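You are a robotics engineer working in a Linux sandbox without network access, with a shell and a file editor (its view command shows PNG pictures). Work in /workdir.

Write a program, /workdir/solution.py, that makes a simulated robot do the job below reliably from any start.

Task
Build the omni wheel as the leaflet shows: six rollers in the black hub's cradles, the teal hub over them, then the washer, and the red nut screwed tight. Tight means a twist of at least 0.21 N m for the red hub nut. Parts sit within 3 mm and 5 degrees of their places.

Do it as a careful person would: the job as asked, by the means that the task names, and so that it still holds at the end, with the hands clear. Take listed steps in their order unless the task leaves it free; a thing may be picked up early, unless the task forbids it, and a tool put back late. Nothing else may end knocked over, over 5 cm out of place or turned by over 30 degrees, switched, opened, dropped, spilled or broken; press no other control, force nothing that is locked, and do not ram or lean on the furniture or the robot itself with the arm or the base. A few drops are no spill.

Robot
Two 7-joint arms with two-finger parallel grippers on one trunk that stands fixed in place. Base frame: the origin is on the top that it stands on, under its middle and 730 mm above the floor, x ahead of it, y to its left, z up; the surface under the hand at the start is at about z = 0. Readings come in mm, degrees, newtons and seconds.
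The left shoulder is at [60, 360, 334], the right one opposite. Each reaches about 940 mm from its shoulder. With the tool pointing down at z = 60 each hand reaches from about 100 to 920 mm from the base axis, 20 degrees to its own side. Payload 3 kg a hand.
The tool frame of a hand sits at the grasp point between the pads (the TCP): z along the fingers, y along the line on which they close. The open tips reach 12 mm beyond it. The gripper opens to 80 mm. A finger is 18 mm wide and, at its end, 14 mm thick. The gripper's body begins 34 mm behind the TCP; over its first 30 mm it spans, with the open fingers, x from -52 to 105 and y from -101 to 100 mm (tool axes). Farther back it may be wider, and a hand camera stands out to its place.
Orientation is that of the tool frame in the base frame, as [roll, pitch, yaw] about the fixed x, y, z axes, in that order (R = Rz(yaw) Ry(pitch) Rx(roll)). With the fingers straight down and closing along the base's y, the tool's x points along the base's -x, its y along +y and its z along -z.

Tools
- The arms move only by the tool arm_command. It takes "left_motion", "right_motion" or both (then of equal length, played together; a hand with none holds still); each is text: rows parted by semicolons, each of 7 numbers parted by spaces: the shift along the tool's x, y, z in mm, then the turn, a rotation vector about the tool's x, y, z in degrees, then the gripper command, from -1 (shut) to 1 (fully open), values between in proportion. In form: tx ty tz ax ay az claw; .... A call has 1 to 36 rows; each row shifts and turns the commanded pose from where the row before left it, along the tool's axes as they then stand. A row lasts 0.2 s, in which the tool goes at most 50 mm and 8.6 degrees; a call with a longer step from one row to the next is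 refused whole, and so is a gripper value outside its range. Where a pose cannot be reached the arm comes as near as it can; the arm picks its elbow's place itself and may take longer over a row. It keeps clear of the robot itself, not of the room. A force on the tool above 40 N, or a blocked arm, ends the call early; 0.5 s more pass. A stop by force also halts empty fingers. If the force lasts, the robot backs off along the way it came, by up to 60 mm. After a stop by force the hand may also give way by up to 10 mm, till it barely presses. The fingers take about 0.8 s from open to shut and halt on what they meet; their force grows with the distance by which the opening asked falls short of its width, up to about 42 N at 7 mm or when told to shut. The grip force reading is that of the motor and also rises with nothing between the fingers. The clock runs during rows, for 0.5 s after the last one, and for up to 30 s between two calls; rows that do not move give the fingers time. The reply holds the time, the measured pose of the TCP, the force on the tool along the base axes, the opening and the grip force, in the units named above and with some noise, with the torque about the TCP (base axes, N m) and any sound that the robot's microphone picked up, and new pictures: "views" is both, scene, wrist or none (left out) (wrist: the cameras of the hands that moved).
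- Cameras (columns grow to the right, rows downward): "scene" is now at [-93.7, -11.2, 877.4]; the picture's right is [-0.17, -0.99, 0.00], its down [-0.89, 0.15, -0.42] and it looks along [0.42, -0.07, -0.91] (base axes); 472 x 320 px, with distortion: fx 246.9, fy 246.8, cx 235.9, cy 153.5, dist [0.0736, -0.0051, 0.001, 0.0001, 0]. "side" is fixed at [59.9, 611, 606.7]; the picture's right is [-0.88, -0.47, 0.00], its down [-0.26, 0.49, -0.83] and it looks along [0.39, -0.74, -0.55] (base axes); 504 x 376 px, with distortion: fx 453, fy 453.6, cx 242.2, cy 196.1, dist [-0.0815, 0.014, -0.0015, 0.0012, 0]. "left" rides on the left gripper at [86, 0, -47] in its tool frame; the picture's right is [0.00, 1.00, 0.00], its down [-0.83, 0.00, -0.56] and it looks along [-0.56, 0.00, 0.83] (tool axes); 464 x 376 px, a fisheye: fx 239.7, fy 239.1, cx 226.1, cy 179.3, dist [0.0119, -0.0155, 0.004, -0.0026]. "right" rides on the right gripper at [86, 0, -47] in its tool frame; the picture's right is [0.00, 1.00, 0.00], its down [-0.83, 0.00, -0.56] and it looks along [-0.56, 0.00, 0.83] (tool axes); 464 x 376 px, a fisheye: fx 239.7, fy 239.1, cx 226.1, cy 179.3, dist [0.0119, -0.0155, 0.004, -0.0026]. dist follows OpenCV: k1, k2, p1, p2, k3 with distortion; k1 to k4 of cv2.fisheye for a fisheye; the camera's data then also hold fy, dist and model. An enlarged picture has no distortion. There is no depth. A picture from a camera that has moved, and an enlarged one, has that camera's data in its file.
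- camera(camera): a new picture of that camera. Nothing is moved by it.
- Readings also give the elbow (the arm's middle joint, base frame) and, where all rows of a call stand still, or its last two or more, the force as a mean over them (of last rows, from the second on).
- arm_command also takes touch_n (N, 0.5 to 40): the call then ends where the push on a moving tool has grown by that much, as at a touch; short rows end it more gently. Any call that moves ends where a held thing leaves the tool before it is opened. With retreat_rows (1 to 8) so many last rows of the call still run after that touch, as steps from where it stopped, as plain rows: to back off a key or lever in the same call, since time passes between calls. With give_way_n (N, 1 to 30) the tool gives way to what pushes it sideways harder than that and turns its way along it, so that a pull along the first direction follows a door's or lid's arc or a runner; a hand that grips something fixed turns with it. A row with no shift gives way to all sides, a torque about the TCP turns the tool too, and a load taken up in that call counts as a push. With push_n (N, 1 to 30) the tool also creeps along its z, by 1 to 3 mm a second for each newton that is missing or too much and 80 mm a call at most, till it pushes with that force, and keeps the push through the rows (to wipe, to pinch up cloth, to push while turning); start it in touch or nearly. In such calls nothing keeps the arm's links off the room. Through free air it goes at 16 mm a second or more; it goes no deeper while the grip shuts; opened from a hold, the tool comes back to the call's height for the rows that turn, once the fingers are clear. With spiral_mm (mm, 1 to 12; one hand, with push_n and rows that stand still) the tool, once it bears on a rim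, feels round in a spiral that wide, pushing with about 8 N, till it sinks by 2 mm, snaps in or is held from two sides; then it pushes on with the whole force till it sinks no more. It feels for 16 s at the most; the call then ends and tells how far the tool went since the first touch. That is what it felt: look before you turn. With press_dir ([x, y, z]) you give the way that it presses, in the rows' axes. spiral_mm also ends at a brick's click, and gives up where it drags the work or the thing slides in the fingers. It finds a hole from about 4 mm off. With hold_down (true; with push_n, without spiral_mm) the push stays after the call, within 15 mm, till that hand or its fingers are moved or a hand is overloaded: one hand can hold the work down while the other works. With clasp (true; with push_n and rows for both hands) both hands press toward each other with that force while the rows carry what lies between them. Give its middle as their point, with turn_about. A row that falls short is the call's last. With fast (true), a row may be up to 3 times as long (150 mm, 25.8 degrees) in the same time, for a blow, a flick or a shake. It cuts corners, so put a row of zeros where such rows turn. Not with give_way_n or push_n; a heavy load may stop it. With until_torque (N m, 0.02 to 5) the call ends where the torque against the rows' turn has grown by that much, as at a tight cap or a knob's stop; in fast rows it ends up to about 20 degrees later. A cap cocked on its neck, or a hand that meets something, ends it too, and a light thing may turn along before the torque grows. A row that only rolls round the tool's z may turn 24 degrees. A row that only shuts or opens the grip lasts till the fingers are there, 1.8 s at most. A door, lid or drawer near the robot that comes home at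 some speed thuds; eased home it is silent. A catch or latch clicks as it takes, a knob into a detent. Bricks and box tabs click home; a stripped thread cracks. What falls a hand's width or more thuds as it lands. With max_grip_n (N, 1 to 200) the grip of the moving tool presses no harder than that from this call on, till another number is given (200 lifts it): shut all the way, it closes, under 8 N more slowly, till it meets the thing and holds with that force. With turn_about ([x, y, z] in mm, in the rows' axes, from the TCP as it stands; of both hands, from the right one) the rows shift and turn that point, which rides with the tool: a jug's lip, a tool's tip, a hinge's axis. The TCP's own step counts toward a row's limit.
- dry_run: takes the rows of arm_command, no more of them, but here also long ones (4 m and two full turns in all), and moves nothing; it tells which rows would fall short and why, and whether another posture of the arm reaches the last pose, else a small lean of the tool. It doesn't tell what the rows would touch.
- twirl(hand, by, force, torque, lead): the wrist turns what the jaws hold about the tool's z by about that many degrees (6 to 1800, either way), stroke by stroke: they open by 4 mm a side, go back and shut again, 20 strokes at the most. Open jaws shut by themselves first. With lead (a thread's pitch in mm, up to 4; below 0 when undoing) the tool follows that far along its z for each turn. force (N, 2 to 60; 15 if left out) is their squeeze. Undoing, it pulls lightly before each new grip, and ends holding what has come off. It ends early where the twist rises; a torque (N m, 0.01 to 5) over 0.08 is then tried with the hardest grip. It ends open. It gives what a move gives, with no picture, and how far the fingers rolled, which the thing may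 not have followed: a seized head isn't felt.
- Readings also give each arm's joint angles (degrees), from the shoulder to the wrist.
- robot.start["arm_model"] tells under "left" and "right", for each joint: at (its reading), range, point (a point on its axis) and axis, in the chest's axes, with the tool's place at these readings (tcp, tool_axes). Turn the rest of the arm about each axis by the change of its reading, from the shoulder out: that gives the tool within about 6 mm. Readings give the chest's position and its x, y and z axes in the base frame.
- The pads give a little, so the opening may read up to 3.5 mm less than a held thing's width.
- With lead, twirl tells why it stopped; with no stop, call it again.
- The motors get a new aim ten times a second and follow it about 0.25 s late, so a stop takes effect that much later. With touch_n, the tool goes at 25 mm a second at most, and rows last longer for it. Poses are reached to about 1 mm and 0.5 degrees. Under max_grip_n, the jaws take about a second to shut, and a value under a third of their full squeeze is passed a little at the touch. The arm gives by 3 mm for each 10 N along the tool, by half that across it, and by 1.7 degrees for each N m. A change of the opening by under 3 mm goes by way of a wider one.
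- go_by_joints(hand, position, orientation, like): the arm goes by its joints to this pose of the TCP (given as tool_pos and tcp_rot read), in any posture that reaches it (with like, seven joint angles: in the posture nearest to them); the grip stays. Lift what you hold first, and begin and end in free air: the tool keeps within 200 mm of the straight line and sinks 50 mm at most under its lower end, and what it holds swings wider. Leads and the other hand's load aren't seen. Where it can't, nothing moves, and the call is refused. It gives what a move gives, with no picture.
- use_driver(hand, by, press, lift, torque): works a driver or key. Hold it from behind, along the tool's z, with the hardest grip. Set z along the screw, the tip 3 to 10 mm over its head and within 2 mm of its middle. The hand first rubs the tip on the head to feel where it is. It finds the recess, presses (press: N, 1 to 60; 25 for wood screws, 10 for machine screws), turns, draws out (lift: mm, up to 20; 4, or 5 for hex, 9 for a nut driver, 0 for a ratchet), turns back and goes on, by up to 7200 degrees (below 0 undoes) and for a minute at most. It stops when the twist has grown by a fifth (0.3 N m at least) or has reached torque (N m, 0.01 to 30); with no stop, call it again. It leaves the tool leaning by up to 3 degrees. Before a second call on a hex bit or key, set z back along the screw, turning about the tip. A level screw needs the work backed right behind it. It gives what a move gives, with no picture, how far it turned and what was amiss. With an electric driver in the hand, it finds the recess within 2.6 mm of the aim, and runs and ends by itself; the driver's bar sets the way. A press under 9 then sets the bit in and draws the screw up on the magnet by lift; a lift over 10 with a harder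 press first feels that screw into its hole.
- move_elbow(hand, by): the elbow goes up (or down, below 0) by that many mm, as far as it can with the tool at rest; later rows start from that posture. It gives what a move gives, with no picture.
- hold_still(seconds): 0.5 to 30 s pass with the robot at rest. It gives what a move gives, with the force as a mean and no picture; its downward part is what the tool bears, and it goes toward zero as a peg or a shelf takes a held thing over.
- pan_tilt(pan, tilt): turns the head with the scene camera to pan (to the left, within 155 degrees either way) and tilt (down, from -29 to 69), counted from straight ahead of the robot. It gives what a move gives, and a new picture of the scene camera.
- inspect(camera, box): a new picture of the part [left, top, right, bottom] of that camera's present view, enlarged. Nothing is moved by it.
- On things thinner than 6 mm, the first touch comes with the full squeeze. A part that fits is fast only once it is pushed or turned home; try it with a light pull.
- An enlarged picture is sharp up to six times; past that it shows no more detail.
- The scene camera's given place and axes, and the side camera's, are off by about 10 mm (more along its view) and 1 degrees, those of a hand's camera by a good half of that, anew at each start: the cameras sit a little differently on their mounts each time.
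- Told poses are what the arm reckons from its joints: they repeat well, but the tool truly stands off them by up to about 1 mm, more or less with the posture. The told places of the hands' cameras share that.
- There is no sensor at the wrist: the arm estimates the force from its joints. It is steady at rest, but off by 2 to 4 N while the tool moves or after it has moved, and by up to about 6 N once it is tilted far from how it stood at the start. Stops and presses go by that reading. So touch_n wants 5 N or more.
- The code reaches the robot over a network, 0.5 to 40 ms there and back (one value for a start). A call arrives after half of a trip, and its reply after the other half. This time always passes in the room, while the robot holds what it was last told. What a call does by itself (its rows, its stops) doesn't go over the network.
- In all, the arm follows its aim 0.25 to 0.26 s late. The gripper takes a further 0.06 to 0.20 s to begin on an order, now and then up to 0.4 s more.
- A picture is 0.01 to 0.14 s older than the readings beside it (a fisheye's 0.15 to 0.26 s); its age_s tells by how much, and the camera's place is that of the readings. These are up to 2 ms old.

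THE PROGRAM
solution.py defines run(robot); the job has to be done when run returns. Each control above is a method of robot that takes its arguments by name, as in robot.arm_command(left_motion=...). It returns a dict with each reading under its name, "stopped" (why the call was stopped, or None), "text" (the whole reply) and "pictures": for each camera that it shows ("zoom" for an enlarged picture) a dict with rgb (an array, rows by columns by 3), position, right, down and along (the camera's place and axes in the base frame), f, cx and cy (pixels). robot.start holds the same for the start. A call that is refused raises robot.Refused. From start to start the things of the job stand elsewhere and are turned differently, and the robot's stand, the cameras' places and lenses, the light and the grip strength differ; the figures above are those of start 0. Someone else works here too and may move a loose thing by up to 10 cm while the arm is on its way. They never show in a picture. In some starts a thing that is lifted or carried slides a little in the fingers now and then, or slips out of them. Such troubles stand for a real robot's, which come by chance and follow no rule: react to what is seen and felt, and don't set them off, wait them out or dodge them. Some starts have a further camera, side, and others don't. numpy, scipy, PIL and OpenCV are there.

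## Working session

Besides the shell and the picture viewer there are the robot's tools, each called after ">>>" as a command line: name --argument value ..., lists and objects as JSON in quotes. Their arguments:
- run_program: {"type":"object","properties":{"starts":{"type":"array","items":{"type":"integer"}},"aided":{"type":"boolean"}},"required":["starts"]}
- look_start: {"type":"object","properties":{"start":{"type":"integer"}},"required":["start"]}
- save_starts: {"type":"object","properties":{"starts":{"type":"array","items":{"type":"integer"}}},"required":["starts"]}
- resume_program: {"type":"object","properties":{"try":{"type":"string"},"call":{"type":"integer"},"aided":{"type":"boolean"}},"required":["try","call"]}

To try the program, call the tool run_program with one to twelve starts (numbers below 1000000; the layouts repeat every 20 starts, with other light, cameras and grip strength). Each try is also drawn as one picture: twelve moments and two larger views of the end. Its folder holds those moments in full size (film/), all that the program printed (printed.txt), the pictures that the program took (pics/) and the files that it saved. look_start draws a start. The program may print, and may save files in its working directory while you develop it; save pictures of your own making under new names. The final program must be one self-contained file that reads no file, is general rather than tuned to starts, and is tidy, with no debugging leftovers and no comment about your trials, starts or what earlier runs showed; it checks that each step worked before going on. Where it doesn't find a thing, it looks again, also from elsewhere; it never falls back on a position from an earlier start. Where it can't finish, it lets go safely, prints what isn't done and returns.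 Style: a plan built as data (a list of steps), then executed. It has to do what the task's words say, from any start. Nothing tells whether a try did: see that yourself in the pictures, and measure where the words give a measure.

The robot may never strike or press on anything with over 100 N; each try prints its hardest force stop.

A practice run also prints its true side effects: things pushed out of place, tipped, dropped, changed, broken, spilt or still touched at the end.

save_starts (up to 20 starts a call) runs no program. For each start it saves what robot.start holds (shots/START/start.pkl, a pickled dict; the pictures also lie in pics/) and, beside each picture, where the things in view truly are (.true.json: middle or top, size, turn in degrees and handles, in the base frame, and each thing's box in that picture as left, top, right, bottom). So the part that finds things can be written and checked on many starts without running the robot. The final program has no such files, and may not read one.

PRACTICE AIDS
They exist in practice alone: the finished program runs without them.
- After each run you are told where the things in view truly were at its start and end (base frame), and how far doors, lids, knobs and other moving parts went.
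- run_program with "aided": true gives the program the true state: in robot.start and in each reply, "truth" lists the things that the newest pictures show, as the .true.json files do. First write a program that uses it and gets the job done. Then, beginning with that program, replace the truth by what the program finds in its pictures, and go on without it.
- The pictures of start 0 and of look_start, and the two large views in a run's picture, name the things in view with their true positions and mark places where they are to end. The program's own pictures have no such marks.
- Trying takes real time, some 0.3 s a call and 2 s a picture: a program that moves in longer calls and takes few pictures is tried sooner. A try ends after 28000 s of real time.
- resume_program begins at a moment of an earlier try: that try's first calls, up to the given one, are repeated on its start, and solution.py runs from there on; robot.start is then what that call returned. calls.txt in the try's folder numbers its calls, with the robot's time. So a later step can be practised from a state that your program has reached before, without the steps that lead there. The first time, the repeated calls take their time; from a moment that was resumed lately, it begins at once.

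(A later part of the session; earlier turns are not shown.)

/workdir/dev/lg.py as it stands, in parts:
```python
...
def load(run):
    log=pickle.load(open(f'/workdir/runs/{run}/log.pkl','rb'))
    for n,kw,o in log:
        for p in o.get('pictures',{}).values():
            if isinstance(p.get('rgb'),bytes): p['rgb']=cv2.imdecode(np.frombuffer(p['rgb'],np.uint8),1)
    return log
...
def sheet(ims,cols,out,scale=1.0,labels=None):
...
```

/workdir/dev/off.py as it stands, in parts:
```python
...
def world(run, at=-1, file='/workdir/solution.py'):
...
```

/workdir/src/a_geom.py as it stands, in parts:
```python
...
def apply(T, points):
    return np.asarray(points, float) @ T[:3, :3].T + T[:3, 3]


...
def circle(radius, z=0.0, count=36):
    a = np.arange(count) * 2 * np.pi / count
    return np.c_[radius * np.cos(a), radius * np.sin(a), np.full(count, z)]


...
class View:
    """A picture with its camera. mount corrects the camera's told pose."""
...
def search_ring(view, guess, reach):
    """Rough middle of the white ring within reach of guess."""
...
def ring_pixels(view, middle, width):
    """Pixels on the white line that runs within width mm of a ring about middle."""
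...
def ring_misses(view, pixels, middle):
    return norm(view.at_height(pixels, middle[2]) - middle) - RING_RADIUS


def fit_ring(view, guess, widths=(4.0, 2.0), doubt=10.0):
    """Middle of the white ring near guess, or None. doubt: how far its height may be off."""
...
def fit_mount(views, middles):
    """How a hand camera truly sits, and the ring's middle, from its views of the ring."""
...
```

```bash
cd /workdir; grep -n -v "^   \(seen\|\[[0-9]*\] \(held\|close\|seated\|nut\|find\)\|hub\|gripped\|lowered\| take\)" runs/039_start1022/debug.txt | cut -c1-220 | head -70
```

```text
1:left mount [  0.53   1.83 -10.37] [-0.07  0.47  0.35] hub [327.08 129.9    8.  ] 0.32 yaw -0.12707444002548848
10:[39] survey t=47 cpu=9: 8 parts, 0 seated
11:plan left roller [360.39 277.76  18.12] cost 3.4 lean [8.] grip 0.0 25.0
17:   [54] arm_command stopped: stopped in row 8 (left hand): touch
21:   [59] arm_command stopped: stopped in row 11 (left hand): touch
25:[68] survey t=93 cpu=12: 8 parts, 1 seated
26:plan left roller [415.41 344.68  18.11] cost 1.3 lean [0.] grip 0.0 30.0
32:   [83] arm_command stopped: stopped in row 12 (left hand): touch
36:[92] survey t=132 cpu=16: 8 parts, 2 seated
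37:plan left roller [248.12 -30.43  17.98] cost 0.4 lean [0.] grip 0.0 30.0
43:   [108] arm_command stopped: stopped in row 6 (left hand): touch
47:   [113] arm_command stopped: stopped in row 11 (left hand): touch
51:[123] survey t=179 cpu=19: 8 parts, 3 seated
52:plan right roller [451.54 242.49  10.01] cost 2.9 lean [12.] grip 0.0 25.0
53:right mount [-7.04 -2.95  1.3 ] [-0.75 -0.24 -0.98] hub [328.02 129.03   8.  ] 3.65 yaw 0.6003788470620838
54:six rollers in the cradles: the pictures of the board do not agree
55:right mount [-5.94 -3.65  1.15] [-0.9  -0.58 -0.47] hub [327.28 129.38   8.  ] 3.34 yaw -0.08804153044430628
56:six rollers in the cradles: the pictures of the board do not agree
57:right mount [-6.37 -3.02  1.05] [-0.8  -0.51 -0.75] hub [327.64 129.26   8.  ] 1.78 yaw 0.35408438475485216
58:six rollers in the cradles: the pictures of the board do not agree
59:right mount [-5.57 -3.3   1.06] [-0.79 -0.69 -0.4 ] hub [327.25 129.35   8.  ] 2.15 yaw -0.2714149894082727
60:six rollers in the cradles: the pictures of the board do not agree
62:[224] survey t=321 cpu=35: 8 parts, 3 seated
63:plan right roller [451.54 242.49  10.01] cost 2.9 lean [12.] grip 0.0 25.0
64:right mount [-6.88 -2.95  1.37] [-0.81 -0.29 -0.86] hub [327.86 129.15   8.  ] 3.23 yaw 0.40117535800354454
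65:six rollers in the cradles: the pictures of the board do not agree
66:right mount [-6.33 -3.65  1.21] [-0.91 -0.46 -0.71] hub [327.72 129.3    8.  ] 3.25 yaw 0.10766192101654604
67:six rollers in the cradles: the pictures of the board do not agree
68:right mount [-6.38 -3.16  1.15] [-0.83 -0.42 -0.88] hub [327.58 129.26   8.  ] 1.46 yaw 0.5122208863922768
70:[303] survey t=428 cpu=47: 8 parts, 3 seated
71:plan right roller [451.54 242.49  10.01] cost 2.9 lean [12.] grip 0.0 25.0
81:[328] survey t=463 cpu=50: 8 parts, 4 seated
82:plan right roller [425.89  88.45  15.02] cost 3.5 lean [25.67] grip 1.0 30.0
88:   [343] arm_command stopped: stopped in row 11 (right hand): touch
93:[353] survey t=496 cpu=52: 8 parts, 5 seated
94:plan left roller [253.83 434.56  10.06] cost 11.4 lean [32.1] grip 5.0 25.0
96:   [363] arm_command stopped: stopped in row 10 (left hand): touch
101:   [372] arm_command stopped: stopped in row 11 (left hand): touch
105:[381] survey t=541 cpu=55: 8 parts, 6 seated
106:plan right teal hub [188.62 115.77  17.16] cost 0.0 lean [0.] grip 0.0 42.0
108:   [392] arm_command stopped: stopped in row 1 (right hand): the force on the tool passed its limit at 40 N (the readings are from after the stop)
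116:[409] survey t=584 cpu=58: 8 parts, 7 seated
118:plan right washer [ 366.85 -113.24   17.57] cost 0.8 lean [0.] grip 0.0 38.0
124:   [425] arm_command stopped: stopped in row 15 (right hand): touch
127:[433] survey t=620 cpu=62: 9 parts, 8 seated
128:plan right nut [ 417.41 -100.94   14.58] cost 5.7 lean [20.] grip 2.0 38.0
143:    felt False
152:    felt True
155:    felt True
158:    felt True
161:[563] survey t=836 cpu=65: 9 parts, 9 seated
162:The wheel is built and its nut is tight.
```

```bash
cd /workdir && grep -n -B8 -A4 "did not arrive\|not where it was\|met something\|not seen well\|no place" runs/039_start1029/debug.txt runs/039_start1035/debug.txt runs/039_start1032/debug.txt -h | cut -c1-230
```

```text
6-   seen roller [123.1 253.7  18.1] yaw -45.4 tilt -4.0 | err [0.1 0.7 0.1] true yaw -45.0 tilt 4 z [7.0, 29.0]
7-   seen roller [134.   80.4  18.1] yaw -127.5 tilt 5.6 | err [0.  1.4 0.1] true yaw -128.0 tilt 4 z [7.0, 29.0]
8-   seen roller [330.7 316.3  10. ] yaw 77.2 tilt -2.1 | err [-0.3  0.3  0. ] true yaw -102.0 tilt 4 z [-1.0, 21.0]
9-   seen roller [307.  395.7  10. ] yaw 14.2 tilt 3.8 | err [-0.   0.7  0. ] true yaw -166.0 tilt 4 z [-1.0, 21.0]
10-[39] survey t=52 cpu=9: 8 parts, 0 seated
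11-plan right roller [134.01  80.36  18.07] cost 2.0 lean [10.] grip 1.0 30.0
12-right mount [-2.02  2.61  8.75] [0.32 0.03 0.19] hub [228.02  79.95   8.  ] 0.3 yaw 0.07347609357481093
13-   [71] close roller [134.   80.4  18.1] yaw -127.5 tilt 5.6 share 0.00 | err [-38.  -55.6   0.1] true yaw -123.0 tilt 4 z [7.0, 29.0]
14:six rollers in the cradles: the roller is not where it was
15-   seen roller [172.6 136.9  18. ] yaw 56.3 tilt 4.1 | err [ 0.6  0.9 -0. ] true yaw -123.0 tilt 4 z [7.0, 29.0]
16-[78] survey t=128 cpu=23: 8 parts, 0 seated
17-plan right roller [130.43 181.23  18.09] cost 2.2 lean [10.] grip 1.0 30.0
18-   [82] close roller [130.7 179.9  17.9] yaw 149.3 tilt -3.8 share 1.00 | err [-0.3 -0.1 -0.1] true yaw -31.0 tilt 4 z [7.0, 29.0]
--
44-   [140] held roller [192.  101.2  44.7] yaw 60.1 tilt -0.7 share 0.98 | err [ 0.  -0.8 -0.3] true yaw -120.0 tilt 9 z [34.0, 56.0] in hand [-0.89 -0.03  9.61] axis [57.2  0.1 -3.6]
45-   [142] arm_command stopped: stopped in row 11 (right hand): touch
46-   lowered [-0.04 -0.43] [ 0.17 -0.19 -0.69] [-0.3, 0.2, -0.2] lean [8.73] feeler 0.0 0 0
47-   [145] seated roller [191.7 100.7  18.9] yaw -119.8 tilt -0.1 share 0.85 | err [ 0.7 -0.3 -0.1] true yaw -120.0 tilt 0 z [9.0, 29.0]
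48-[151] survey t=251 cpu=41: 8 parts, 3 seated
49-plan right roller [194.53 205.21  17.94] cost 4.3 lean [4.] grip 2.0 25.0
50-   [155] close roller [194.9 204.2  17.7] yaw 40.8 tilt 4.0 share 1.00 | err [-0.1  0.2 -0.3] true yaw -139.0 tilt 4 z [7.0, 29.0]
51-   [157] arm_command stopped: stopped in row 7 (right hand): touch
52:six rollers in the cradles: the fingers met something on the way to the roller
53-   seen roller [196.3 204.3  18.6] yaw 36.0 tilt 9.8 | err [1.3 0.3 0.6] true yaw -139.0 tilt 4 z [7.0, 29.0]
54-[165] survey t=282 cpu=48: 8 parts, 3 seated
55-plan right roller [306.99 395.68  10.05] cost 6.2 lean [10.76] grip 3.0 30.0
56-   [169] close roller [307.6 394.8   9.9] yaw 13.9 tilt 4.4 share 1.00 | err [ 0.6 -0.2 -0.1] true yaw -166.0 tilt 4 z [-1.0, 21.0]
--
61-   [180] arm_command stopped: stopped in row 11 (right hand): touch
62-   lowered [ 0.14 -0.36] [ 0.12 -0.14 -0.78] [0.3, -1.1, 1.5] lean [11.15] feeler 0.0 0 0
63-   [183] seated roller [263.4  58.7  19.1] yaw 60.1 tilt 0.2 share 0.85 | err [-0.6 -0.3  0.1] true yaw -120.0 tilt 0 z [9.0, 29.0]
64-[188] survey t=326 cpu=56: 8 parts, 4 seated
65-plan right roller [196.27 204.33  18.56] cost 14.1 lean [10.92] grip 13.0 45.0
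66-   [192] close roller [195.5 204.1  17.9] yaw 40.7 tilt 3.9 share 0.93 | err [ 0.5  0.1 -0.1] true yaw -139.0 tilt 4 z [7.0, 29.0]
67-   gripped 23.1 14.9
68-   [196] arm_command stopped: stopped in row 4 (right hand): the held thing left the tool
69:six rollers in the cradles: the right hand did not arrive (stopped in row 4 (right hand): the held thing left the tool; the commanded pose is now the measured one)
70-   seen roller [197.4 221.7  18. ] yaw -165.7 tilt -3.0 | err [1.4 0.7 0. ] true yaw -159.0 tilt 39 z [3.0, 33.0]
71-[210] survey t=381 cpu=71: 8 parts, 4 seated
72-plan right roller [197.37 221.73  18.  ] cost 5.0 lean [12.] grip 2.0 25.0
73-   [214] close roller [196.6 220.8  18. ] yaw -159.4 tilt 4.1 share 1.00 | err [ 0.6 -0.2 -0. ] true yaw -159.0 tilt 39 z [3.0, 33.0]
--
8-   seen roller [467.2 -93.9  10. ] yaw 62.4 tilt -3.1 | err [ 0.2  3.1 -0. ] true yaw -118.0 tilt 60 z [-5.0, 24.0]
9-   seen roller [386.2 250.5  10. ] yaw 15.1 tilt 3.7 | err [-0.8  2.5  0. ] true yaw -165.0 tilt 4 z [-1.0, 21.0]
10-[41] survey t=54 cpu=10: 8 parts, 0 seated
11-plan left roller [456.77  49.15  10.08] cost 0.0 lean [0.] grip 0.0 30.0
12-   [45] close roller [457.1  48.5  10. ] yaw -21.2 tilt 4.3 share 1.00 | err [ 0.1  2.5 -0. ] true yaw -21.0 tilt 6 z [-2.0, 22.0]
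13-   gripped 18.5 15.9
14-   [50] held roller [458.9  48.6  49.7] yaw -25.3 tilt 10.6 share 0.46 | err [0.9 1.6 0.7] true yaw -22.0 tilt 5 z [38.0, 61.0] in hand [-1.62  0.5   7.77] axis [-56.2  -3.8 -10.6]
15-   [50] held roller [446.1  55.8  62.8] yaw -32.7 tilt 27.5 share 0.21 | err [-11.9   8.8  13.8] true yaw -22.0 tilt 5 z [38.0, 61.0] in hand [12.91  2.55 -5.32] axis [-49.8  -9.9 -26.6]
16:six rollers in the cradles: the roller is not seen well in the fingers
17-   [53] held roller [ 381.1 -259.3   52.8] yaw -29.6 tilt 0.5 share 0.98 | err [ 2.1  1.7 -0.2] true yaw -30.0 tilt 4 z [43.0, 63.0] in hand [-1.19  1.32  8.34] axis [-57.1   0.2  -4.5]
18-   seen roller [ 380.  -259.7   18. ] yaw -29.7 tilt 0.0 | err [ 1.   2.3 -0. ] true yaw -30.0 tilt 4 z [7.0, 29.0]
19-   seen nut [ 417.3 -147.1   14.6] yaw -4.8 tilt 1.0 | err [ 1.3  2.9 -0.4] true yaw 15.0 tilt 0 z [8.0, 21.0]
20-[63] survey t=95 cpu=13: 8 parts, 0 seated
--
39-   lowered [-0.45 -0.02] [-0.05  0.38 -0.56] [1.1, -2.0, 1.8] lean [9.39] feeler 0.0 0 0
40-   [106] seated roller [328.8 -26.7  18.7] yaw -179.9 tilt -0.4 share 0.88 | err [ 0.8  2.3 -0.3] true yaw 180.0 tilt 0 z [9.0, 29.0]
41-[111] survey t=181 cpu=28: 8 parts, 2 seated
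42-plan right roller [202.07 175.75  10.05] cost 2.4 lean [8.] grip 0.0 30.0
43-right mount [-3.72  0.25  2.69] [0.34 0.26 0.19] hub [327.98 -69.73   8.  ] 0.83 yaw 0.5698742142130981
44-   [141] close roller [202.7 174.   10.1] yaw 39.4 tilt 3.5 share 1.00 | err [-0.3 -0.   0.1] true yaw 39.0 tilt 4 z [-1.0, 21.0]
45-   [144] arm_command stopped: stopped in row 10 (right hand): touch
46-   gripped 18.5 15.8
47:six rollers in the cradles: the right hand did not arrive (out of reach)
48-   [149] held roller [ 379.8 -190.4   51.4] yaw 30.5 tilt 0.7 share 0.98 | err [ 0.8  0.6 -0.6] true yaw 30.0 tilt 12 z [40.0, 63.0] in hand [-0.21  0.05  9.31] axis [-57.1  -1.1  -4. ]
49-   seen roller [ 379.2 -191.2   18. ] yaw 30.6 tilt 0.0 | err [ 1.2 -1.2 -0. ] true yaw 28.0 tilt 30 z [3.0, 32.0]
50-[158] survey t=263 cpu=40: 8 parts, 2 seated
51-plan right roller [204.02  89.32  10.04] cost 3.2 lean [12.] grip 0.0 25.0
--
67-   lowered [-0.36 -0.61] [-0.18  1.13 -0.32] [-3.1, 0.4, 1.8] lean [10.58] feeler 0.0 0 0
68-   [185] seated roller [314.3 101.   19. ] yaw 119.7 tilt 0.6 share 0.89 | err [0.3 1.  0. ] true yaw 120.0 tilt 9 z [8.0, 30.0]
69-   seen nut [ 402.  -147.1    6.7] yaw -6.7 tilt 1.5 | err [-1.   0.9 -0.3] true yaw -109.0 tilt 0 z [0.0, 13.0]
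70-[191] survey t=276 cpu=29: 8 parts, 5 seated
71-plan right roller [186.52 320.    18.01] cost 6.8 lean [30.] grip 3.0 30.0
72-   [195] close roller [186.6 322.1  17.8] yaw 161.3 tilt -4.0 share 0.94 | err [-0.4  1.1 -0.2] true yaw -19.0 tilt 4 z [7.0, 29.0]
73-   gripped 18.4 16.9
74-   [201] held roller [205.7 318.9  52.5] yaw 161.5 tilt -4.7 share 1.00 | err [-0.3  0.9 -0.5] true yaw -18.0 tilt 13 z [40.0, 65.0] in hand [-0.61 -0.2   8.9 ] axis [-47.   -0.2  32.8]
75:six rollers in the cradles: there is no place to lay the roller down
76-   [202] arm_command stopped: stopped in row 9 (right hand): touch
77-   seen nut [ 402.6 -147.5    8.2] yaw -0.8 tilt 11.6 | err [-0.4  0.5  1.2] true yaw -109.0 tilt 0 z [0.0, 13.0]
78-   seen roller [208.6 322.5  18. ] yaw 165.5 tilt -3.3 | err [-0.4  1.5 -0. ] true yaw -15.0 tilt 30 z [3.0, 32.0]
79-[212] survey t=312 cpu=33: 8 parts, 5 seated
```

```bash
cd /workdir && sed -n 106,116p runs/039_start1022/debug.txt | cut -c1-230; head -3 runs/039_start1035/debug.txt | cut -c1-200; grep -n "mount\|hub \[" runs/039_start1035/debug.txt | cut -c1-150 | head; cat dev/lg.py; cat dev/off.py
```

```text
plan right teal hub [188.62 115.77  17.16] cost 0.0 lean [0.] grip 0.0 42.0
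   [389] close teal hub [191.8 114.4  12.3] yaw 36.5 tilt 6.0 share 0.77 | err [ 0.8 -0.6 -0.7] true yaw 66.0 tilt 6 z [-2.0, 27.0]
   [392] arm_command stopped: stopped in row 1 (right hand): the force on the tool passed its limit at 40 N (the readings are from after the stop)
   gripped 31.4 3.2
   [394] held teal hub [192.  114.6  51.8] yaw 36.4 tilt 5.9 share 0.95 | err [ 1.  -0.4 -0.2] true yaw 66.0 tilt 6 z [38.0, 66.0] in hand [-0.71 -0.66 14.51] axis [  4.    4.1 -57. ]
   hub [327.68 129.77   8.21] play [ 0.52 -0.12] -0.48 0.71
   [398] held teal hub [327.2 129.4  74.7] yaw 60.6 tilt 0.2 share 0.94 | err [ 0.2 -0.6 -0.3] true yaw 90.0 tilt 0 z [67.0, 83.0] in hand [-0.3  -0.76 14.7 ] axis [  4.    4.3 -57. ]
   lowered [-0.13  0.34] [-0.53 -0.26 -0.81] [0.1, 0.8, 3.7] lean [5.86] feeler 0.0 0 0
   [403] seated teal hub [328.1 129.8  29.7] yaw -0.1 tilt 0.2 share 0.74 | err [ 0.1 -0.2 -0.3] true yaw 90.0 tilt 0 z [22.0, 37.0]
   seen nut [ 417.4 -100.9   14.6] yaw 12.3 tilt 3.1 | err [-1.6  3.1 -0.4] true yaw 130.0 tilt 0 z [8.0, 21.0]
[409] survey t=584 cpu=58: 8 parts, 7 seated
left mount [ 3.91 -3.02  2.51] [-0.26 -0.48 -0.55] hub [328.9  -68.01   8.  ] 0.54 yaw 0.34335366427064107
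   seen teal hub [ 259.4 -256.1   15.2] yaw 45.3 tilt 0.2 | err [ 1.4  1.9 -0.8] true yaw -45.0 tilt 0 z [8.0, 23.0]
   seen nut [ 417.7 -147.4   16.7] yaw 138.7 tilt 19.0 | err [1.7 2.6 1.7] true yaw 15.0 tilt 0 z [8.0, 21.0]
1:left mount [ 3.91 -3.02  2.51] [-0.26 -0.48 -0.55] hub [328.9  -68.01   8.  ] 0.54 yaw 0.34335366427064107
2:   seen teal hub [ 259.4 -256.1   15.2] yaw 45.3 tilt 0.2 | err [ 1.4  1.9 -0.8] true yaw -45.0 tilt 0 z [8.0, 23.0]
25:   hub [329.11 -68.22   7.81] play [-0.12 -0.28] -0.24 0.76
36:   hub [329.36 -67.84   7.9 ] play [0.12 0.16] -0.12 0.7
43:right mount [-3.72  0.25  2.69] [0.34 0.26 0.19] hub [327.98 -69.73   8.  ] 0.83 yaw 0.5698742142130981
55:   hub [328.14 -69.66   8.12] play [ 0.   -0.52] -0.92 0.74
59:   hub [327.96 -69.62   8.06] play [ 0.16 -0.52] -0.96 0.73
69:   hub [328.28 -69.64   8.37] play [ 0.   -0.68] -0.4 0.74
80:   hub [328.08 -70.17   8.34] play [0.12 0.12] -0.4 0.69
90:   hub [329.43 -67.98   8.14] play [-0.52 -0.24] -0.28 0.71
import pickle,cv2,numpy as np
def load(run):
    log=pickle.load(open(f'/workdir/runs/{run}/log.pkl','rb'))
    for n,kw,o in log:
        for p in o.get('pictures',{}).values():
            if isinstance(p.get('rgb'),bytes): p['rgb']=cv2.imdecode(np.frombuffer(p['rgb'],np.uint8),1)
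    return log
def pics(log,note=''):
    return [(i,kw.get('note',''),list(o['pictures'].values())[0]) for i,(n,kw,o) in enumerate(log) if i and o.get('pictures') and kw.get('note','').startswith(note)]
def sheet(ims,cols,out,scale=1.0,labels=None):
    ims=[cv2.resize(np.ascontiguousarray(i[:,:,::-1]) if i.ndim==3 else cv2.cvtColor(i,cv2.COLOR_GRAY2BGR),None,fx=scale,fy=scale,interpolation=cv2.INTER_CUBIC) for i in ims]
    H=max(i.shape[0] for i in ims);W=max(i.shape[1] for i in ims)
    c=np.zeros((H*((len(ims)+cols-1)//cols),W*cols,3),np.uint8)
    for k,i in enumerate(ims):
        if labels: cv2.putText(i,str(labels[k]),(3,14),0,0.5,(0,255,255),1)
        c[k//cols*H:k//cols*H+i.shape[0],k%cols*W:k%cols*W+i.shape[1]]=i
    cv2.imwrite(out,c)
import sys, pickle, numpy as np, types
sys.path.insert(0,'/workdir/dev'); import lg
def world(run, at=-1, file='/workdir/solution.py'):
    S = types.ModuleType('S'); exec(compile(open(file).read(), file, 'exec'), S.__dict__)
    log = lg.load(run)
    at = at % len(log)
    class R:
        start = log[0][2]; Refused = RuntimeError; note = ''
        def dry_run(s, **k): return {'text': ''}
    rd = dict(log[0][2])
    for n, kw, o in log[:at + 1]: rd.update({k: v for k, v in o.items() if k != 'pictures'})
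    S.attach = lambda job: None
    job = S.Job(R())
    job.hands[0].readings.update(rd)
    st = log[at][1]['state']
    job.bench = b = S.Bench(st['hub']); b.play = st.get('play', np.eye(4)); b.leaflet = st['leaflet']; b.bulky = st['bulky']; b.parts = [S.Part(S._KINDS[n], T) for n, T in st['parts']]
    for h, (m, c, claw) in zip(job.hands, st['hands']):
        h.mount, h.calibrated, h.claw = m, c, claw
        if h.name == st['hand']: job.hand = h
    return S, job, log
```

```bash
cd /workdir && grep -n "lowered\|^six\|^plan\|held\|hub \[" runs/039_start1038/debug.txt | cut -c1-210 | sed -n 1,75p
```

```text
1:left mount [-1.71 -5.04 17.47] [-0.3   0.07 -0.24] hub [328.7   30.05   8.  ] 0.36 yaw 0.3582901443844011
2:   seen teal hub [ 245.8 -296.8   12.8] yaw 33.7 tilt 5.2 | err [1.8 0.2 0.8] true yaw 124.0 tilt 5 z [-2.0, 26.0]
11:plan left roller [239.58 107.17  18.12] cost 3.2 lean [10.76] grip 1.0 30.0
14:   [48] held roller [246.7 103.5  56.8] yaw 111.6 tilt -3.7 share 0.97 | err [ 0.7  0.5 -0.2] true yaw -69.0 tilt 4 z [46.0, 68.0] in hand [-0.79  1.31  9.36] axis [55.7  1.1 13.6]
15:   hub [328.9   30.22   8.49] play [-0.28 -0.12] -0.12 0.79
16:   [52] held roller [292.5   8.5  45.1] yaw 120.2 tilt -0.4 share 0.98 | err [0.5 0.5 0.1] true yaw -60.0 tilt 14 z [33.0, 57.0] in hand [-0.66  1.01  9.41] axis [55.6  1.3 13.9]
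18:   lowered [-0.17 -0.67] [ 0.66 -0.45 -0.46] [-0.1, 1.3, 2.5] lean [15.86] feeler 0.0 0 0
22:plan left roller [484.9  298.88  10.15] cost 0.4 lean [0.] grip 0.0 30.0
25:   [72] held roller [487.  299.   49.9] yaw 86.3 tilt 3.9 share 0.97 | err [ 1.  -0.  -0.1] true yaw 86.0 tilt 29 z [35.0, 64.0] in hand [0.09 1.14 8.62] axis [57.2 -0.2 -3.6]
26:   hub [328.89  30.18   8.47] play [ 0.   -0.12] 0.12 0.78
27:   [76] held roller [365.5   9.9  44.9] yaw 60.6 tilt -0.4 share 0.96 | err [ 1.5 -0.1 -0.1] true yaw 60.0 tilt 22 z [32.0, 57.0] in hand [0.89 0.84 8.17] axis [57.2 -0.3 -3.3]
29:   lowered [ 0.36 -0.28] [-0.08  0.5  -0.12] [-0.2, 0.5, 1.6] lean [7.77] feeler 0.0 0 0
33:plan left roller [351.81 300.7   18.07] cost 3.4 lean [10.76] grip 1.0 30.0
36:   [96] held roller [360.  301.   56.4] yaw 18.0 tilt 4.4 share 1.00 | err [ 1.   0.  -0.6] true yaw 18.0 tilt 4 z [46.0, 68.0] in hand [0.68 0.28 9.81] axis [ 55.5  -0.  -14.2]
37:   hub [328.55  30.45   7.8 ] play [-0.8  -0.12] -0.12 0.82
38:   [100] held roller [328.  -11.3  45.3] yaw 0.4 tilt -0.6 share 0.84 | err [1.  0.7 0.3] true yaw 0.0 tilt 5 z [35.0, 56.0] in hand [ 0.24 -0.18  9.68] axis [ 55.7  -0.2 -13.5]
40:   lowered [0.42 0.13] [ 0.62 -0.37  3.7 ] [0.5, -0.3, 0.9] lean [16.66] feeler 0.0 0 0
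41:   hub [328.48  30.54   7.86] play [-0.64  0.12] -0.12 0.79
42:   [105] held roller [326.3 -11.2  45.1] yaw 1.4 tilt -10.3 share 0.84 | err [0.3 0.8 0.1] true yaw 1.0 tilt 13 z [31.0, 59.0] in hand [-0.15 -0.66  9.99] axis [57.2  0.4 -3.2]
44:   lowered [-0.23  0.38] [ 0.47  0.07 -0.11] [0.4, 0.3, 3.1] lean [9.15] feeler 0.0 0 0
48:plan left roller [437.76 233.3   10.16] cost 15.8 lean [4.] grip 14.3 47.5
51:   [125] held roller [439.6 231.3  48.7] yaw 30.1 tilt 3.5 share 1.00 | err [ 1.6  0.3 -0.3] true yaw -150.0 tilt 95 z [37.0, 61.0] in hand [-0.8  -0.26  9.79] axis [-57.1   4.1  -3.1]
52:   hub [328.8   30.06   8.38] play [-0.16  0.52] -0.64 0.75
53:   [129] held roller [366.1  52.9  45.5] yaw -59.3 tilt 0.1 share 0.90 | err [ 1.1 -0.1 -0.5] true yaw 120.0 tilt 84 z [35.0, 56.0] in hand [0.58 0.93 9.31] axis [-57.    4.2  -3.3]
55:   lowered [-0.88 -0.29] [ 0.05  0.33 -0.5 ] [-0.1, 0.3, 1.3] lean [6.09] feeler 0.0 0 0
59:plan left roller [448.63  -4.42  10.03] cost 5.0 lean [0.] grip 5.0 49.0
62:   [149] held roller [448.7  -3.2  49.9] yaw 71.0 tilt 4.7 share 0.90 | err [ 0.7  0.8 -0.1] true yaw -109.0 tilt 5 z [38.0, 61.0] in hand [0.23 0.72 8.17] axis [-0.3 57.1 -4.5]
63:   [152] held roller [262.4 -91.9  53.2] yaw 89.9 tilt 0.3 share 1.00 | err [0.4 0.1 0.2] true yaw -90.0 tilt 1 z [43.0, 63.0] in hand [-0.12  0.45  8.36] axis [-0.3 57.1 -4.5]
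67:plan left roller [262.57 -92.36  17.98] cost 0.0 lean [0.] grip 0.0 30.0
70:   [171] held roller [261.6 -91.3  57.8] yaw 91.0 tilt -4.5 share 0.98 | err [ 0.6 -0.3 -0.2] true yaw -89.0 tilt 4 z [47.0, 69.0] in hand [0.11 1.13 8.25] axis [57.1 -0.8  4.5]
71:   hub [328.81  29.95   8.15] play [-0.52  0.52] -0.68 0.83
72:   [175] held roller [330.1  73.6  45.1] yaw 0.4 tilt 0.1 share 0.95 | err [1.1 0.6 0.1] true yaw -180.0 tilt 4 z [35.0, 56.0] in hand [ 0.79 -0.09  8.58] axis [57.1 -0.9  4.5]
74:   lowered [0.16 0.66] [-0.34 -0.14 -0.14] [-0.4, 0.6, 2.2] lean [5.51] feeler 0.0 0 0
78:plan left roller [210.36  44.94  18.48] cost 16.5 lean [40.12] grip 12.0 37.5
80:six rollers in the cradles: the roller is not where it was
81:   seen teal hub [ 246.1 -296.9   12.8] yaw 33.7 tilt 5.1 | err [2.1 0.1 0.8] true yaw 124.0 tilt 5 z [-2.0, 26.0]
85:plan right roller [207.7  237.15  10.09] cost 4.1 lean [12.] grip 1.0 25.0
86:right mount [-2.03 -6.62 -0.62] [-0.66  0.3  -0.58] hub [328.21  29.62   8.  ] 0.24 yaw -0.1792688390663631
89:   [234] held roller [199.8 235.9  47.8] yaw 109.6 tilt -3.7 share 1.00 | err [ 0.8  0.9 -0.2] true yaw 110.0 tilt 5 z [37.0, 60.0] in hand [-4.96  0.03  9.36] axis [-57.2   1.    3.9]
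90:   hub [328.68  29.93   8.22] play [-0.4  -0.52] 0.04 0.72
91:   [238] held roller [291.6  50.8  45.8] yaw 59.9 tilt 0.7 share 0.89 | err [ 1.6  0.8 -0.2] true yaw 60.0 tilt 1 z [36.0, 56.0] in hand [-5.15 -0.48  9.46] axis [-57.2   1.1   2.9]
93:   lowered [-0.25  0.33] [-0.93 -1.1   2.25] [1.7, 2.7, 1.0] lean [8.17] feeler 0.0 0 0
94:   hub [328.57  29.96   7.74] play [-0.56 -0.4 ] 0.44 0.72
95:   [243] held roller [292.4  50.   45. ] yaw 58.5 tilt -7.6 share 0.89 | err [ 1.4  1.  -1. ] true yaw 58.0 tilt 9 z [33.0, 59.0] in hand [-5.7  -0.39  9.99] axis [-56.4   0.6  10.1]
97:   lowered [0.05 0.28] [0.14 0.33 7.03] [1.5, -0.1, -2.4] lean [11.82] feeler 0.0 0 0
98:   hub [328.53  29.89   8.02] play [-0.68 -0.4 ] 1.08 0.76
99:   [248] held roller [290.6  49.4  45.3] yaw 59.4 tilt -10.6 share 0.83 | err [ 0.6  0.4 -0.7] true yaw 58.0 tilt 11 z [32.0, 59.0] in hand [-4.59 -0.3   8.91] axis [-53.4   0.9  20.7]
101:   lowered [-0.64  0.28] [ 0.24 -0.49  2.17] [0.3, 1.2, 1.3] lean [21.45] feeler -0.7 0 0
102:   hub [328.45  30.18   7.88] play [-0.52 -0.52] 0.68 0.69
103:   [253] held roller [291.9  51.2  44.5] yaw 60.4 tilt -0.2 share 1.00 | err [ 0.9  1.2 -0.5] true yaw 60.0 tilt 5 z [34.0, 55.0] in hand [-5.2  -0.18  9.34] axis [-53.5   0.5  20.6]
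105:   lowered [-0.09  0.12] [-0.35 -0.02  1.81] [1.8, 0.6, 0.7] lean [21.48] feeler -0.7 0.6 0
106:   hub [328.39  30.2    8.01] play [-0.52 -0.52] 0.64 0.69
107:   [258] held roller [292.9  50.6  44.9] yaw 60.3 tilt 0.1 share 1.00 | err [ 0.9  0.6 -0.1] true yaw 60.0 tilt 4 z [34.0, 56.0] in hand [-5.24 -0.36  9.25] axis [-53.6   0.5  20.3]
109:   lowered [ 0.05 -0.03] [0.01 0.64 1.63] [2.0, 1.1, 1.3] lean [21.09] feeler -0.7 -0.6 0
110:   hub [328.43  30.18   7.93] play [-0.56 -0.44] 0.52 0.72
111:   [263] held roller [290.4  51.4  45.5] yaw 60.3 tilt 0.1 share 1.00 | err [ 0.4  1.4 -0.5] true yaw 60.0 tilt 4 z [35.0, 56.0] in hand [-5.23 -0.15  9.31] axis [-53.7   0.5  20.1]
113:   lowered [-0.28 -0.06] [-0.03  0.31  2.2 ] [0.5, 0.9, 1.7] lean [20.61] feeler -0.7 0 2
114:   hub [328.45  30.22   7.85] play [-0.52 -0.76] 0.88 0.68
115:   [268] held roller [290.9  51.1  45.1] yaw 61.8 tilt -0.5 share 1.00 | err [0.9 0.1 0.1] true yaw 61.0 tilt 6 z [34.0, 56.0] in hand [-4.89  0.1   9.4 ] axis [-53.5   0.2  20.5]
117:   lowered [-0.3   0.15] [-0.49 -0.53  2.33] [-0.3, 0.8, 1.5] lean [21.04] feeler -0.7 0 -2
118:   hub [328.69  30.06   7.78] play [-0.64 -0.52] 0.52 0.7
119:   [273] held roller [292.   50.1  45.4] yaw 58.9 tilt 0.7 share 1.00 | err [ 1.   0.1 -0.6] true yaw 58.0 tilt 7 z [35.0, 56.0] in hand [-4.78 -0.48  9.31] axis [-53.6   0.6  20.2]
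120:six rollers in the cradles: the roller will not go into its place
121:   [277] held roller [261.3 -78.7  53.5] yaw -150.4 tilt -0.8 share 1.00 | err [-0.7  0.3 -0.5] true yaw -151.0 tilt 9 z [42.0, 65.0] in hand [-4.81 -0.3   9.23] axis [-53.3   0.3  21. ]
123:   seen teal hub [ 243.1 -296.5   11.8] yaw 33.4 tilt 5.3 | err [-0.9  0.5 -0.2] true yaw 124.0 tilt 5 z [-2.0, 26.0]
126:plan right roller [261.35 -77.73  17.98] cost 1.4 lean [0.] grip 0.0 30.0
129:   [298] held roller [262.9 -77.8  57. ] yaw -150.2 tilt 4.4 share 1.00 | err [-1.1  0.2 -1. ] true yaw -150.0 tilt 4 z [46.0, 69.0] in hand [-0.61 -0.38  9.44] axis [-57.1  -0.   -4.2]
130:   hub [327.95  29.61   8.57] play [-0.56  0.16] 0.0 0.69
131:   [302] held roller [292.8  51.4  45.1] yaw -120.3 tilt 0.2 share 0.98 | err [-0.2 -0.6 -0.9] true yaw -120.0 tilt 7 z [35.0, 56.0] in hand [-0.38 -0.    9.47] axis [-57.1  -0.1  -4.6]
133:   lowered [0.57 0.53] [-0.17  0.21  6.32] [0.4, 0.2, 1.1] lean [7.59] feeler 0.0 0 0
134:   hub [328.03  29.87   8.67] play [-0.64  0.8 ] -0.52 0.71
135:   [307] held roller [291.   51.7  45.7] yaw -119.5 tilt -12.6 share 0.98 | err [ 0.  -0.3 -0.3] true yaw -119.0 tilt 14 z [31.0, 61.0] in hand [ 0.27 -0.28  9.37] axis [-56.7  -0.9   7.9]
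137:   lowered [0.18 0.19] [-0.78 -0.15 -1.06] [0.2, 0.1, 0.9] lean [10.] feeler 0.7 0 0
139:   seen teal hub [ 243.5 -296.4   12.3] yaw 33.4 tilt 5.5 | err [-0.5  0.6  0.3] true yaw 124.0 tilt 5 z [-2.0, 26.0]
141:plan left teal hub [ 243.48 -296.37   12.26] cost 0.0 lean [0.] grip 0.0 42.0
```

```bash
cd /workdir && cat > /tmp/c.py <<'EOF'
import sys; sys.path.insert(0,'/workdir/dev')
import lg, numpy as np
log=lg.load(sys.argv[1])
for i in range(int(sys.argv[2]),int(sys.argv[3])):
    n,kw,o=log[i]
    h='left' if any('left' in str(k)+str(v)[:10] for k,v in kw.items() if k!='state') else 'right'
    print(i,n,h,{k:(str(v)[:70]) for k,v in kw.items() if k not in('state','note')} if len(sys.argv)>4 else '',o.get(h+'_tool_pos'),o.get(h+'_tcp_rot'),o.get(h+'_ft_force'),o.get(h+'_opening'),o.get(h+'_joint angles') if len(sys.argv)>4 else '',(o.get('stopped') or '')[:50], [l for l in o['text'].split('\n') if 'reach' in l][:1] if 'text' in o else '')
EOF
python3 /tmp/c.py 039_start1022 386 396; python3 /tmp/c.py 039_start1022 123 150;  python3 /tmp/c.py 039_start1035 141 149 v | cut -c1-400; cat /tmp/v.py
```

```text
386 arm_command right  [402.0, 100.1, 350.1] [180.0, -26.1, -179.9] [-0.1, -1.1, 2.4] 42.2   []
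387 dry_run right  None None None None   ['every row is in reach']
388 arm_command right  [189.1, 115.5, 69.0] [-179.9, 0.1, -128.1] [-1.7, 2.2, 1.1] 42.2   []
389 inspect right  None None None None   []
390 arm_command right  [192.5, 114.9, 44.8] [-179.9, 0.1, -128.6] [-1.7, 1.6, 1.9] 42.2   []
391 arm_command right  [192.0, 114.5, 26.8] [180.0, -0.2, -128.6] [0.8, 0.6, 5.4] 42.6   []
392 arm_command right  [190.6, 115.1, 26.8] [-179.7, -0.1, -128.7] [-0.5, 0.7, 0.6] 31.4  stopped in row 1 (right hand): the force on the to []
393 arm_command right  [191.0, 114.5, 66.3] [-179.7, -0.1, -128.6] [-0.8, 1.3, 0.5] 30.7   []
394 inspect right  None None None None   []
395 dry_run right  None None None None   ['every row is in reach']
123 inspect left  None None None None   []
124 go_by_joints left  [399.9, 359.9, 519.5] [-180.0, 0.1, 90.0] [1.8, 0.0, -2.0] 24.4   []
125 arm_command left  [400.1, 359.9, 519.6] [-179.9, 0.1, 90.1] [1.9, 0.1, -1.5] 24.4   []
126 go_by_joints right  [401.5, 100.2, 350.3] [180.0, -26.0, 179.9] [1.1, 0.7, 1.0] 79.9   []
127 arm_command right  [401.8, 99.8, 350.3] [180.0, -26.0, -180.0] [0.8, 1.5, 1.3] 79.9   []
128 arm_command right  [401.8, 99.8, 350.3] [180.0, -26.0, -180.0] [1.2, 1.3, 1.2] 79.9   []
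129 camera right  None None None None   []
130 inspect right  None None None None   []
131 dry_run right  None None None None   ['every row is in reach']
132 arm_command right  [359.3, 213.6, 149.8] [180.0, 0.1, 152.6] [-0.3, 1.2, 2.3] 79.9   []
133 inspect right  None None None None   []
134 dry_run right  None None None None   ['every row is in reach']
135 arm_command right  [322.5, 142.7, 89.3] [179.8, 0.0, -162.9] [0.3, 1.1, 1.8] 79.9   []
136 inspect right  None None None None   []
137 dry_run right  None None None None   ['every row is in reach']
138 arm_command right  [322.3, 142.6, 170.0] [-179.8, 0.0, -117.5] [-1.5, 1.1, 0.4] 79.9   []
139 inspect right  None None None None   []
140 dry_run right  None None None None   ['every row is in reach']
141 arm_command right  [358.5, 213.4, 150.4] [179.8, 0.2, -27.6] [-0.9, 1.7, 0.3] 79.9   []
142 inspect right  None None None None   []
143 dry_run right  None None None None   ['every row is in reach']
144 arm_command right  [323.1, 142.8, 94.4] [179.8, -0.2, 52.8] [-0.7, 0.7, 1.0] 79.9   []
145 inspect right  None None None None   []
146 dry_run right  None None None None   ['every row is in reach']
147 arm_command right  [449.2, -42.1, 350.4] [179.9, -26.2, -180.0] [0.7, 0.1, 1.7] 79.9   []
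148 arm_command right  [449.1, -41.9, 350.3] [179.9, -26.2, -179.9] [0.6, 0.3, 1.9] 79.9   []
149 go_by_joints right  [448.2, -40.8, 350.3] [179.8, -26.2, -179.9] [0.3, -0.2, 0.6] 79.9   []
141 inspect right {'camera': 'right', 'box': '[175, 151, 289, 265]'} None None None None None  []
142 arm_command right {'right_motion': '0.000 0.000 0.000 0.000 0.000 0.000 -0.375; 0.000 0.000 0.000 0.000 0.'} [198.0, 180.5, 57.7] [-171.8, 0.1, -140.4] [-0.2, 0.0, 0.3] 24.8 [60.1, 31.4, 16.1, 120.0, -25.5, 37.1, 56.2]  []
143 arm_command right {'right_motion': '0.538 2.049 0.310 3.800 0.135 0.190 -0.375; 0.000 -0.000 10.000 0.000 '} [199.4, 178.6, 38.3] [-170.3, -0.1, -140.4] [-0.5, 0.5, 0.2] 24.8 [61.5, 34.0, 14.6, 118.7, -27.3, 37.1, 57.8]  []
144 arm_command right {'right_motion': '0.208 0.094 1.860 1.150 -0.029 0.113 -0.375; 0.209 0.131 1.858 1.150 -', 'touch_n': '8'} [201.9, 176.1, 18.2] [-167.7, 0.1, -140.5] [-1.5, 0.6, 1.1] 24.8 [63.7, 36.8, 12.7, 116.9, -29.6, 37.9, 60.0] stopped in row 10 (right hand): the force on the t []
145 arm_command right {'right_motion': '0.000 0.000 0.000 0.000 0.000 0.000 -1.000; 0.000 0.000 0.000 0.000 0.', 'max_grip_n': '18.0'} [201.7, 176.1, 18.2] [-167.7, 0.1, -140.5] [-1.5, 0.7, 0.4] 18.5 [63.7, 36.8, 12.7, 116.9, -29.6, 37.9, 60.0]  []
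146 arm_command right {'right_motion': '-0.000 -0.000 -10.000 0.000 0.000 0.000 -1.000; 0.000 -0.000 -10.000 0'} [199.4, 178.8, 33.4] [-167.7, 0.1, -140.5] [-1.2, -0.3, -0.6] 18.5 [63.4, 35.0, 13.4, 117.1, -28.6, 39.4, 59.4]  ["right hand out of reach, approached as far as the arm can: row 2 (row 2: the arm would meet the robot's body; short by 5.0 mm and 0.0 degrees)"]
147 dry_run right {'right_motion': '0.047 -15.844 2.098 -0.572 0.241 0.360 -1.000; 0.049 -16.254 2.020 -0.'} None None None None None  ['every row is in reach']
148 arm_command right {'right_motion': '0.047 -15.844 2.098 -0.572 0.241 0.360 -1.000; 0.049 -16.254 2.020 -0.'} [380.1, -190.2, 60.7] [-179.3, -3.4, -148.5] [-0.1, 0.7, -0.2] 18.5 [13.3, 9.4, 12.3, 159.6, -11.8, 14.8, 5.5]  []
import sys,pickle; sys.path.insert(0,'/workdir/dev'); import lg, numpy as np
log=lg.load(sys.argv[1]); a,b=int(sys.argv[2]),int(sys.argv[3])
P=[(i,p) for i,n,p in lg.pics(log) if a<=i<=b]
print([(i,p['rgb'].shape) for i,p in P])
lg.sheet([np.clip((p['rgb']/255.)**0.6*255,0,255).astype(np.uint8) for i,p in P],int(sys.argv[4]),'/tmp/v.png',float(sys.argv[5]),[i for i,p in P])
```

```bash
cd /workdir && cat > /tmp/k.py <<'EOF'
import sys; sys.path.insert(0,'/workdir/dev')
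import off, lg, numpy as np, cv2
run=sys.argv[1]; idx=[int(a) for a in sys.argv[2:]]
S,job,log=off.world(run, idx[0])
views=[];mids=[];ims=[]
guess=S.apply(job.bench.hub,[0,0,8])
for k,i in enumerate(idx):
    v=S.View(log[i][2]['pictures']['zoom'])
    g=S.search_ring(v,guess,70 if k==0 else 25); m=S.fit_ring(v,g)
    if k==0: guess=np.r_[m[:2],8]
    px=S.ring_pixels(v,m,2.5)
    print(i,'search',g,'fit',m,len(px),np.abs(S.ring_misses(v,px,m)).mean())
    im=np.clip((v.rgb/255.)**0.6*255,0,255).astype(np.uint8).copy()
    for p in px: cv2.circle(im,tuple(int(round(c)) for c in p),2,(255,0,255),-1)
    ims.append(im);views.append(v);mids.append(m)
print(S.fit_mount(views,mids))
lg.sheet(ims,3,'/tmp/v.png',0.8,idx)
EOF
python3 /tmp/k.py 039_start1022 130 133 136 139 142 145
```

```text
130 search [321.91 142.97   8.  ] fit [322.21 142.5   11.58] 180 0.11717081775868717
133 search [330.21 136.5    8.  ] fit [330.25 136.66   8.07] 127 0.19905922709387427
136 search [326.21 136.5    8.  ] fit [326.33 136.51   8.68] 136 0.19199655861215253
139 search [319.21 132.5    8.  ] fit [318.82 132.66   8.74] 177 0.17489859691252613
142 search [324.42 121.55  11.73] fit [323.79 121.41  11.33] 137 0.1783861160299167
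145 search [334.03 124.24  10.63] fit [334.27 124.07   9.89] 115 0.15443355133652797
(array([[ 1.  ,  0.02, -0.  , -7.04],
       [-0.02,  1.  ,  0.01, -2.95],
       [ 0.  , -0.01,  1.  ,  1.3 ],
       [ 0.  ,  0.  ,  0.  ,  1.  ]]), array([328.02, 129.03,   8.  ]), np.float64(3.651937141463633))
```

View /tmp/v.png

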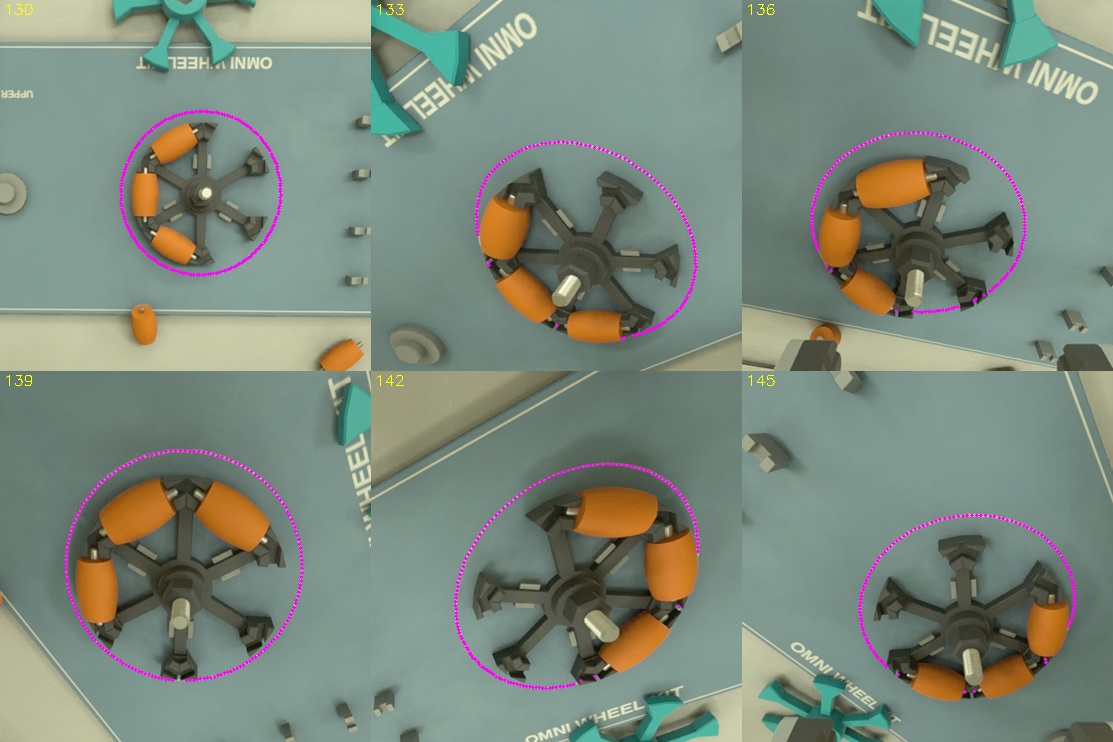

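```bash
cd /workdir && cat > /tmp/k2.py <<'EOF'
import sys; sys.path.insert(0,'/workdir/dev')
import off, lg, numpy as np, cv2
from scipy.optimize import least_squares
for run in sys.argv[1:]:
    S,job,log=off.world(run, 30)
    cams=[i for i,(n,kw,o) in enumerate(log) if n=='camera' and i+16<len(log) and log[i+1][0]=='inspect' and [e[0] for e in log[i+2:i+8]]==['dry_run','arm_command','inspect']*2]
    for c in cams[:4]:
        idx=[i for i in range(c+1,c+30) if log[i][0]=='inspect'][:6]
        views=[];mids=[]
        guess=S.apply(log[c][1]['state']['hub'],[0,0,8])
        for k,i in enumerate(idx):
            v=S.View(log[i][2]['pictures']['zoom'])
            m=S.fit_ring(v,S.search_ring(v,guess,70 if k==0 else 25))
            if k==0: guess=np.r_[m[:2],8]
            views.append(v);mids.append(m)
        if any(m is None for m in mids): continue
        mount,mid,slack=S.fit_mount(views,mids)
        res=[]
        for v in views:
            v.pose=v.told@mount
            res.append(S.fit_ring(v,mid,widths=(5,2),doubt=10)-mid)
        tr=[t for t in log[0][2]['truth'] if t['name']=='black lower hub']
        print(run,c,log[c][1]['camera'],mid,tr[0]['centre'] if tr else '',round(slack,2),' '.join(str(np.round(r,1)) for r in res))
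EOF
python3 /tmp/k2.py 039_start1022 039_start1035 039_start1029 039_start1038 039_start1027 039_start1032 2>&1 | cut -c1-220
```

```text
039_start1022 10 left [327.08 129.9    8.  ]  0.32 [-0.1  0.  -0.4] [-0.1  0.3 -0. ] [ 0.1 -0.1  0.1] [-0.1  0.2 -0.1] [-0.1  0.  -0.3] [ 0.1 -0.1  0.1]
039_start1022 129 right [328.02 129.03   8.  ]  3.65 [-3.7  3.3  1. ] [-0.2 -0.3 -0.1] [ 0.6 -0.1 -0.6] [-0.7  0.4 -0.4] [-0.   0.   0.5] [0.1 0.  0.2]
039_start1022 152 right [327.26 129.37   8.  ]  3.43 [-1.7  3.4  2.9] [-0.3 -0.2 -0. ] [ 0.5 -0.1 -0.5] [-0.2  0.1 -0.2] [-0.1  0.1  0.5] [1. 0. 0.]
039_start1022 177 right [327.6  129.27   8.  ]  1.94 [-1.9  0.8 -0.2] [-0.3 -0.1  0.3] [ 0.5 -0.1 -0.4] [-0.2  0.3 -0.2] [-0.1  0.   0.4] [0.4 0.1 0.1]
039_start1035 11 left [328.9  -68.01   8.  ] [328.0, -70.0, 31.0] 0.54 [-0.5  0.5 -0.1] [ 0.1 -0.   0.2] [ 0.  -0.1  0.1] [ 0.1  0.1 -0.3] [-0.   0.1  0.1] [-0.  -0.  -0.4]
039_start1035 117 right [327.98 -69.73   8.  ] [328.0, -70.0, 31.0] 0.83 [-0.8 -0.3 -0.1] [-0.1 -0.1 -0.3] [ 0.1  0.1 -0.1] [-0.1  0.  -0. ] [0.2 0.  0.2] [ 0.  -0.   0.4]
039_start1029 11 left [227.4   80.67   8.  ] [228.0, 80.0, 31.0] 0.39 [-0.   0.2 -0.5] [ 0. -0.  0.] [ 0.  -0.2 -0. ] [ 0.1  0.1 -0.1] [ 0.   0.3 -0. ] [-0.1 -0.1  0.2]
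039_start1029 45 right [228.02  79.95   8.  ] [228.0, 80.0, 31.0] 0.3 [-0.3  0.1 -0.2] [-0.1 -0.2 -0.3] [0.1 0.  0. ] [-0.2  0.1 -0.1] [0.1 0.  0.1] [ 0.  -0.   0.1]
039_start1038 11 left [328.7   30.05   8.  ] [328.0, 30.0, 31.0] 0.36 [-0.1 -0.1  0.1] [-0.2  0.2 -0. ] [ 0.  -0.1  0.1] [0.4 0.  0.1] [-0.1  0.1 -0.1] [ 0.  -0.  -0.3]
039_start1038 205 right [328.21  29.62   8.  ] [328.0, 30.0, 31.0] 0.24 [-0.2  0.2  0.3] [-0.   0.   0.1] [ 0.1 -0.  -0.3] [0.  0.  0.1] [-0.1 -0.3 -0. ] [-0.   0.1  0.1]
039_start1027 11 left [327.44  29.23   8.  ] [328.0, 30.0, 31.0] 0.9 [-0.9 -0.2 -0.1] [ 0.1 -0.   0.1] [-0.   0.   0.4] [0.1 0.1 0.2] [-0.1 -0.  -0.2] [ 0.  -0.  -0.2]
039_start1027 91 right [328.38  30.44   8.  ] [328.0, 30.0, 31.0] 0.39 [ 0.4  0.2 -0.3] [ 0.1  0.1 -0. ] [ 0.  -0.1  0.1] [ 0.  -0.   0.2] [-0.1 -0.2 -0.3] [-0.   0.1  0. ]
039_start1032 11 left [278.5   79.51   8.  ]  0.72 [-0.6 -0.7 -0.2] [ 0.  -0.1 -0.2] [0.3 0.1 0.4] [-0.   0.1 -0.1] [-0.3  0.1 -0.2] [ 0.  -0.1  0.1]
039_start1032 117 right [277.83  80.59   8.  ]  0.57 [-0.6  0.1 -0.2] [-0.   0.1  0. ] [-0.  -0.1 -0.2] [0.  0.2 0. ] [0.1 0.2 0.2] [ 0.  -0.1  0.2]
```

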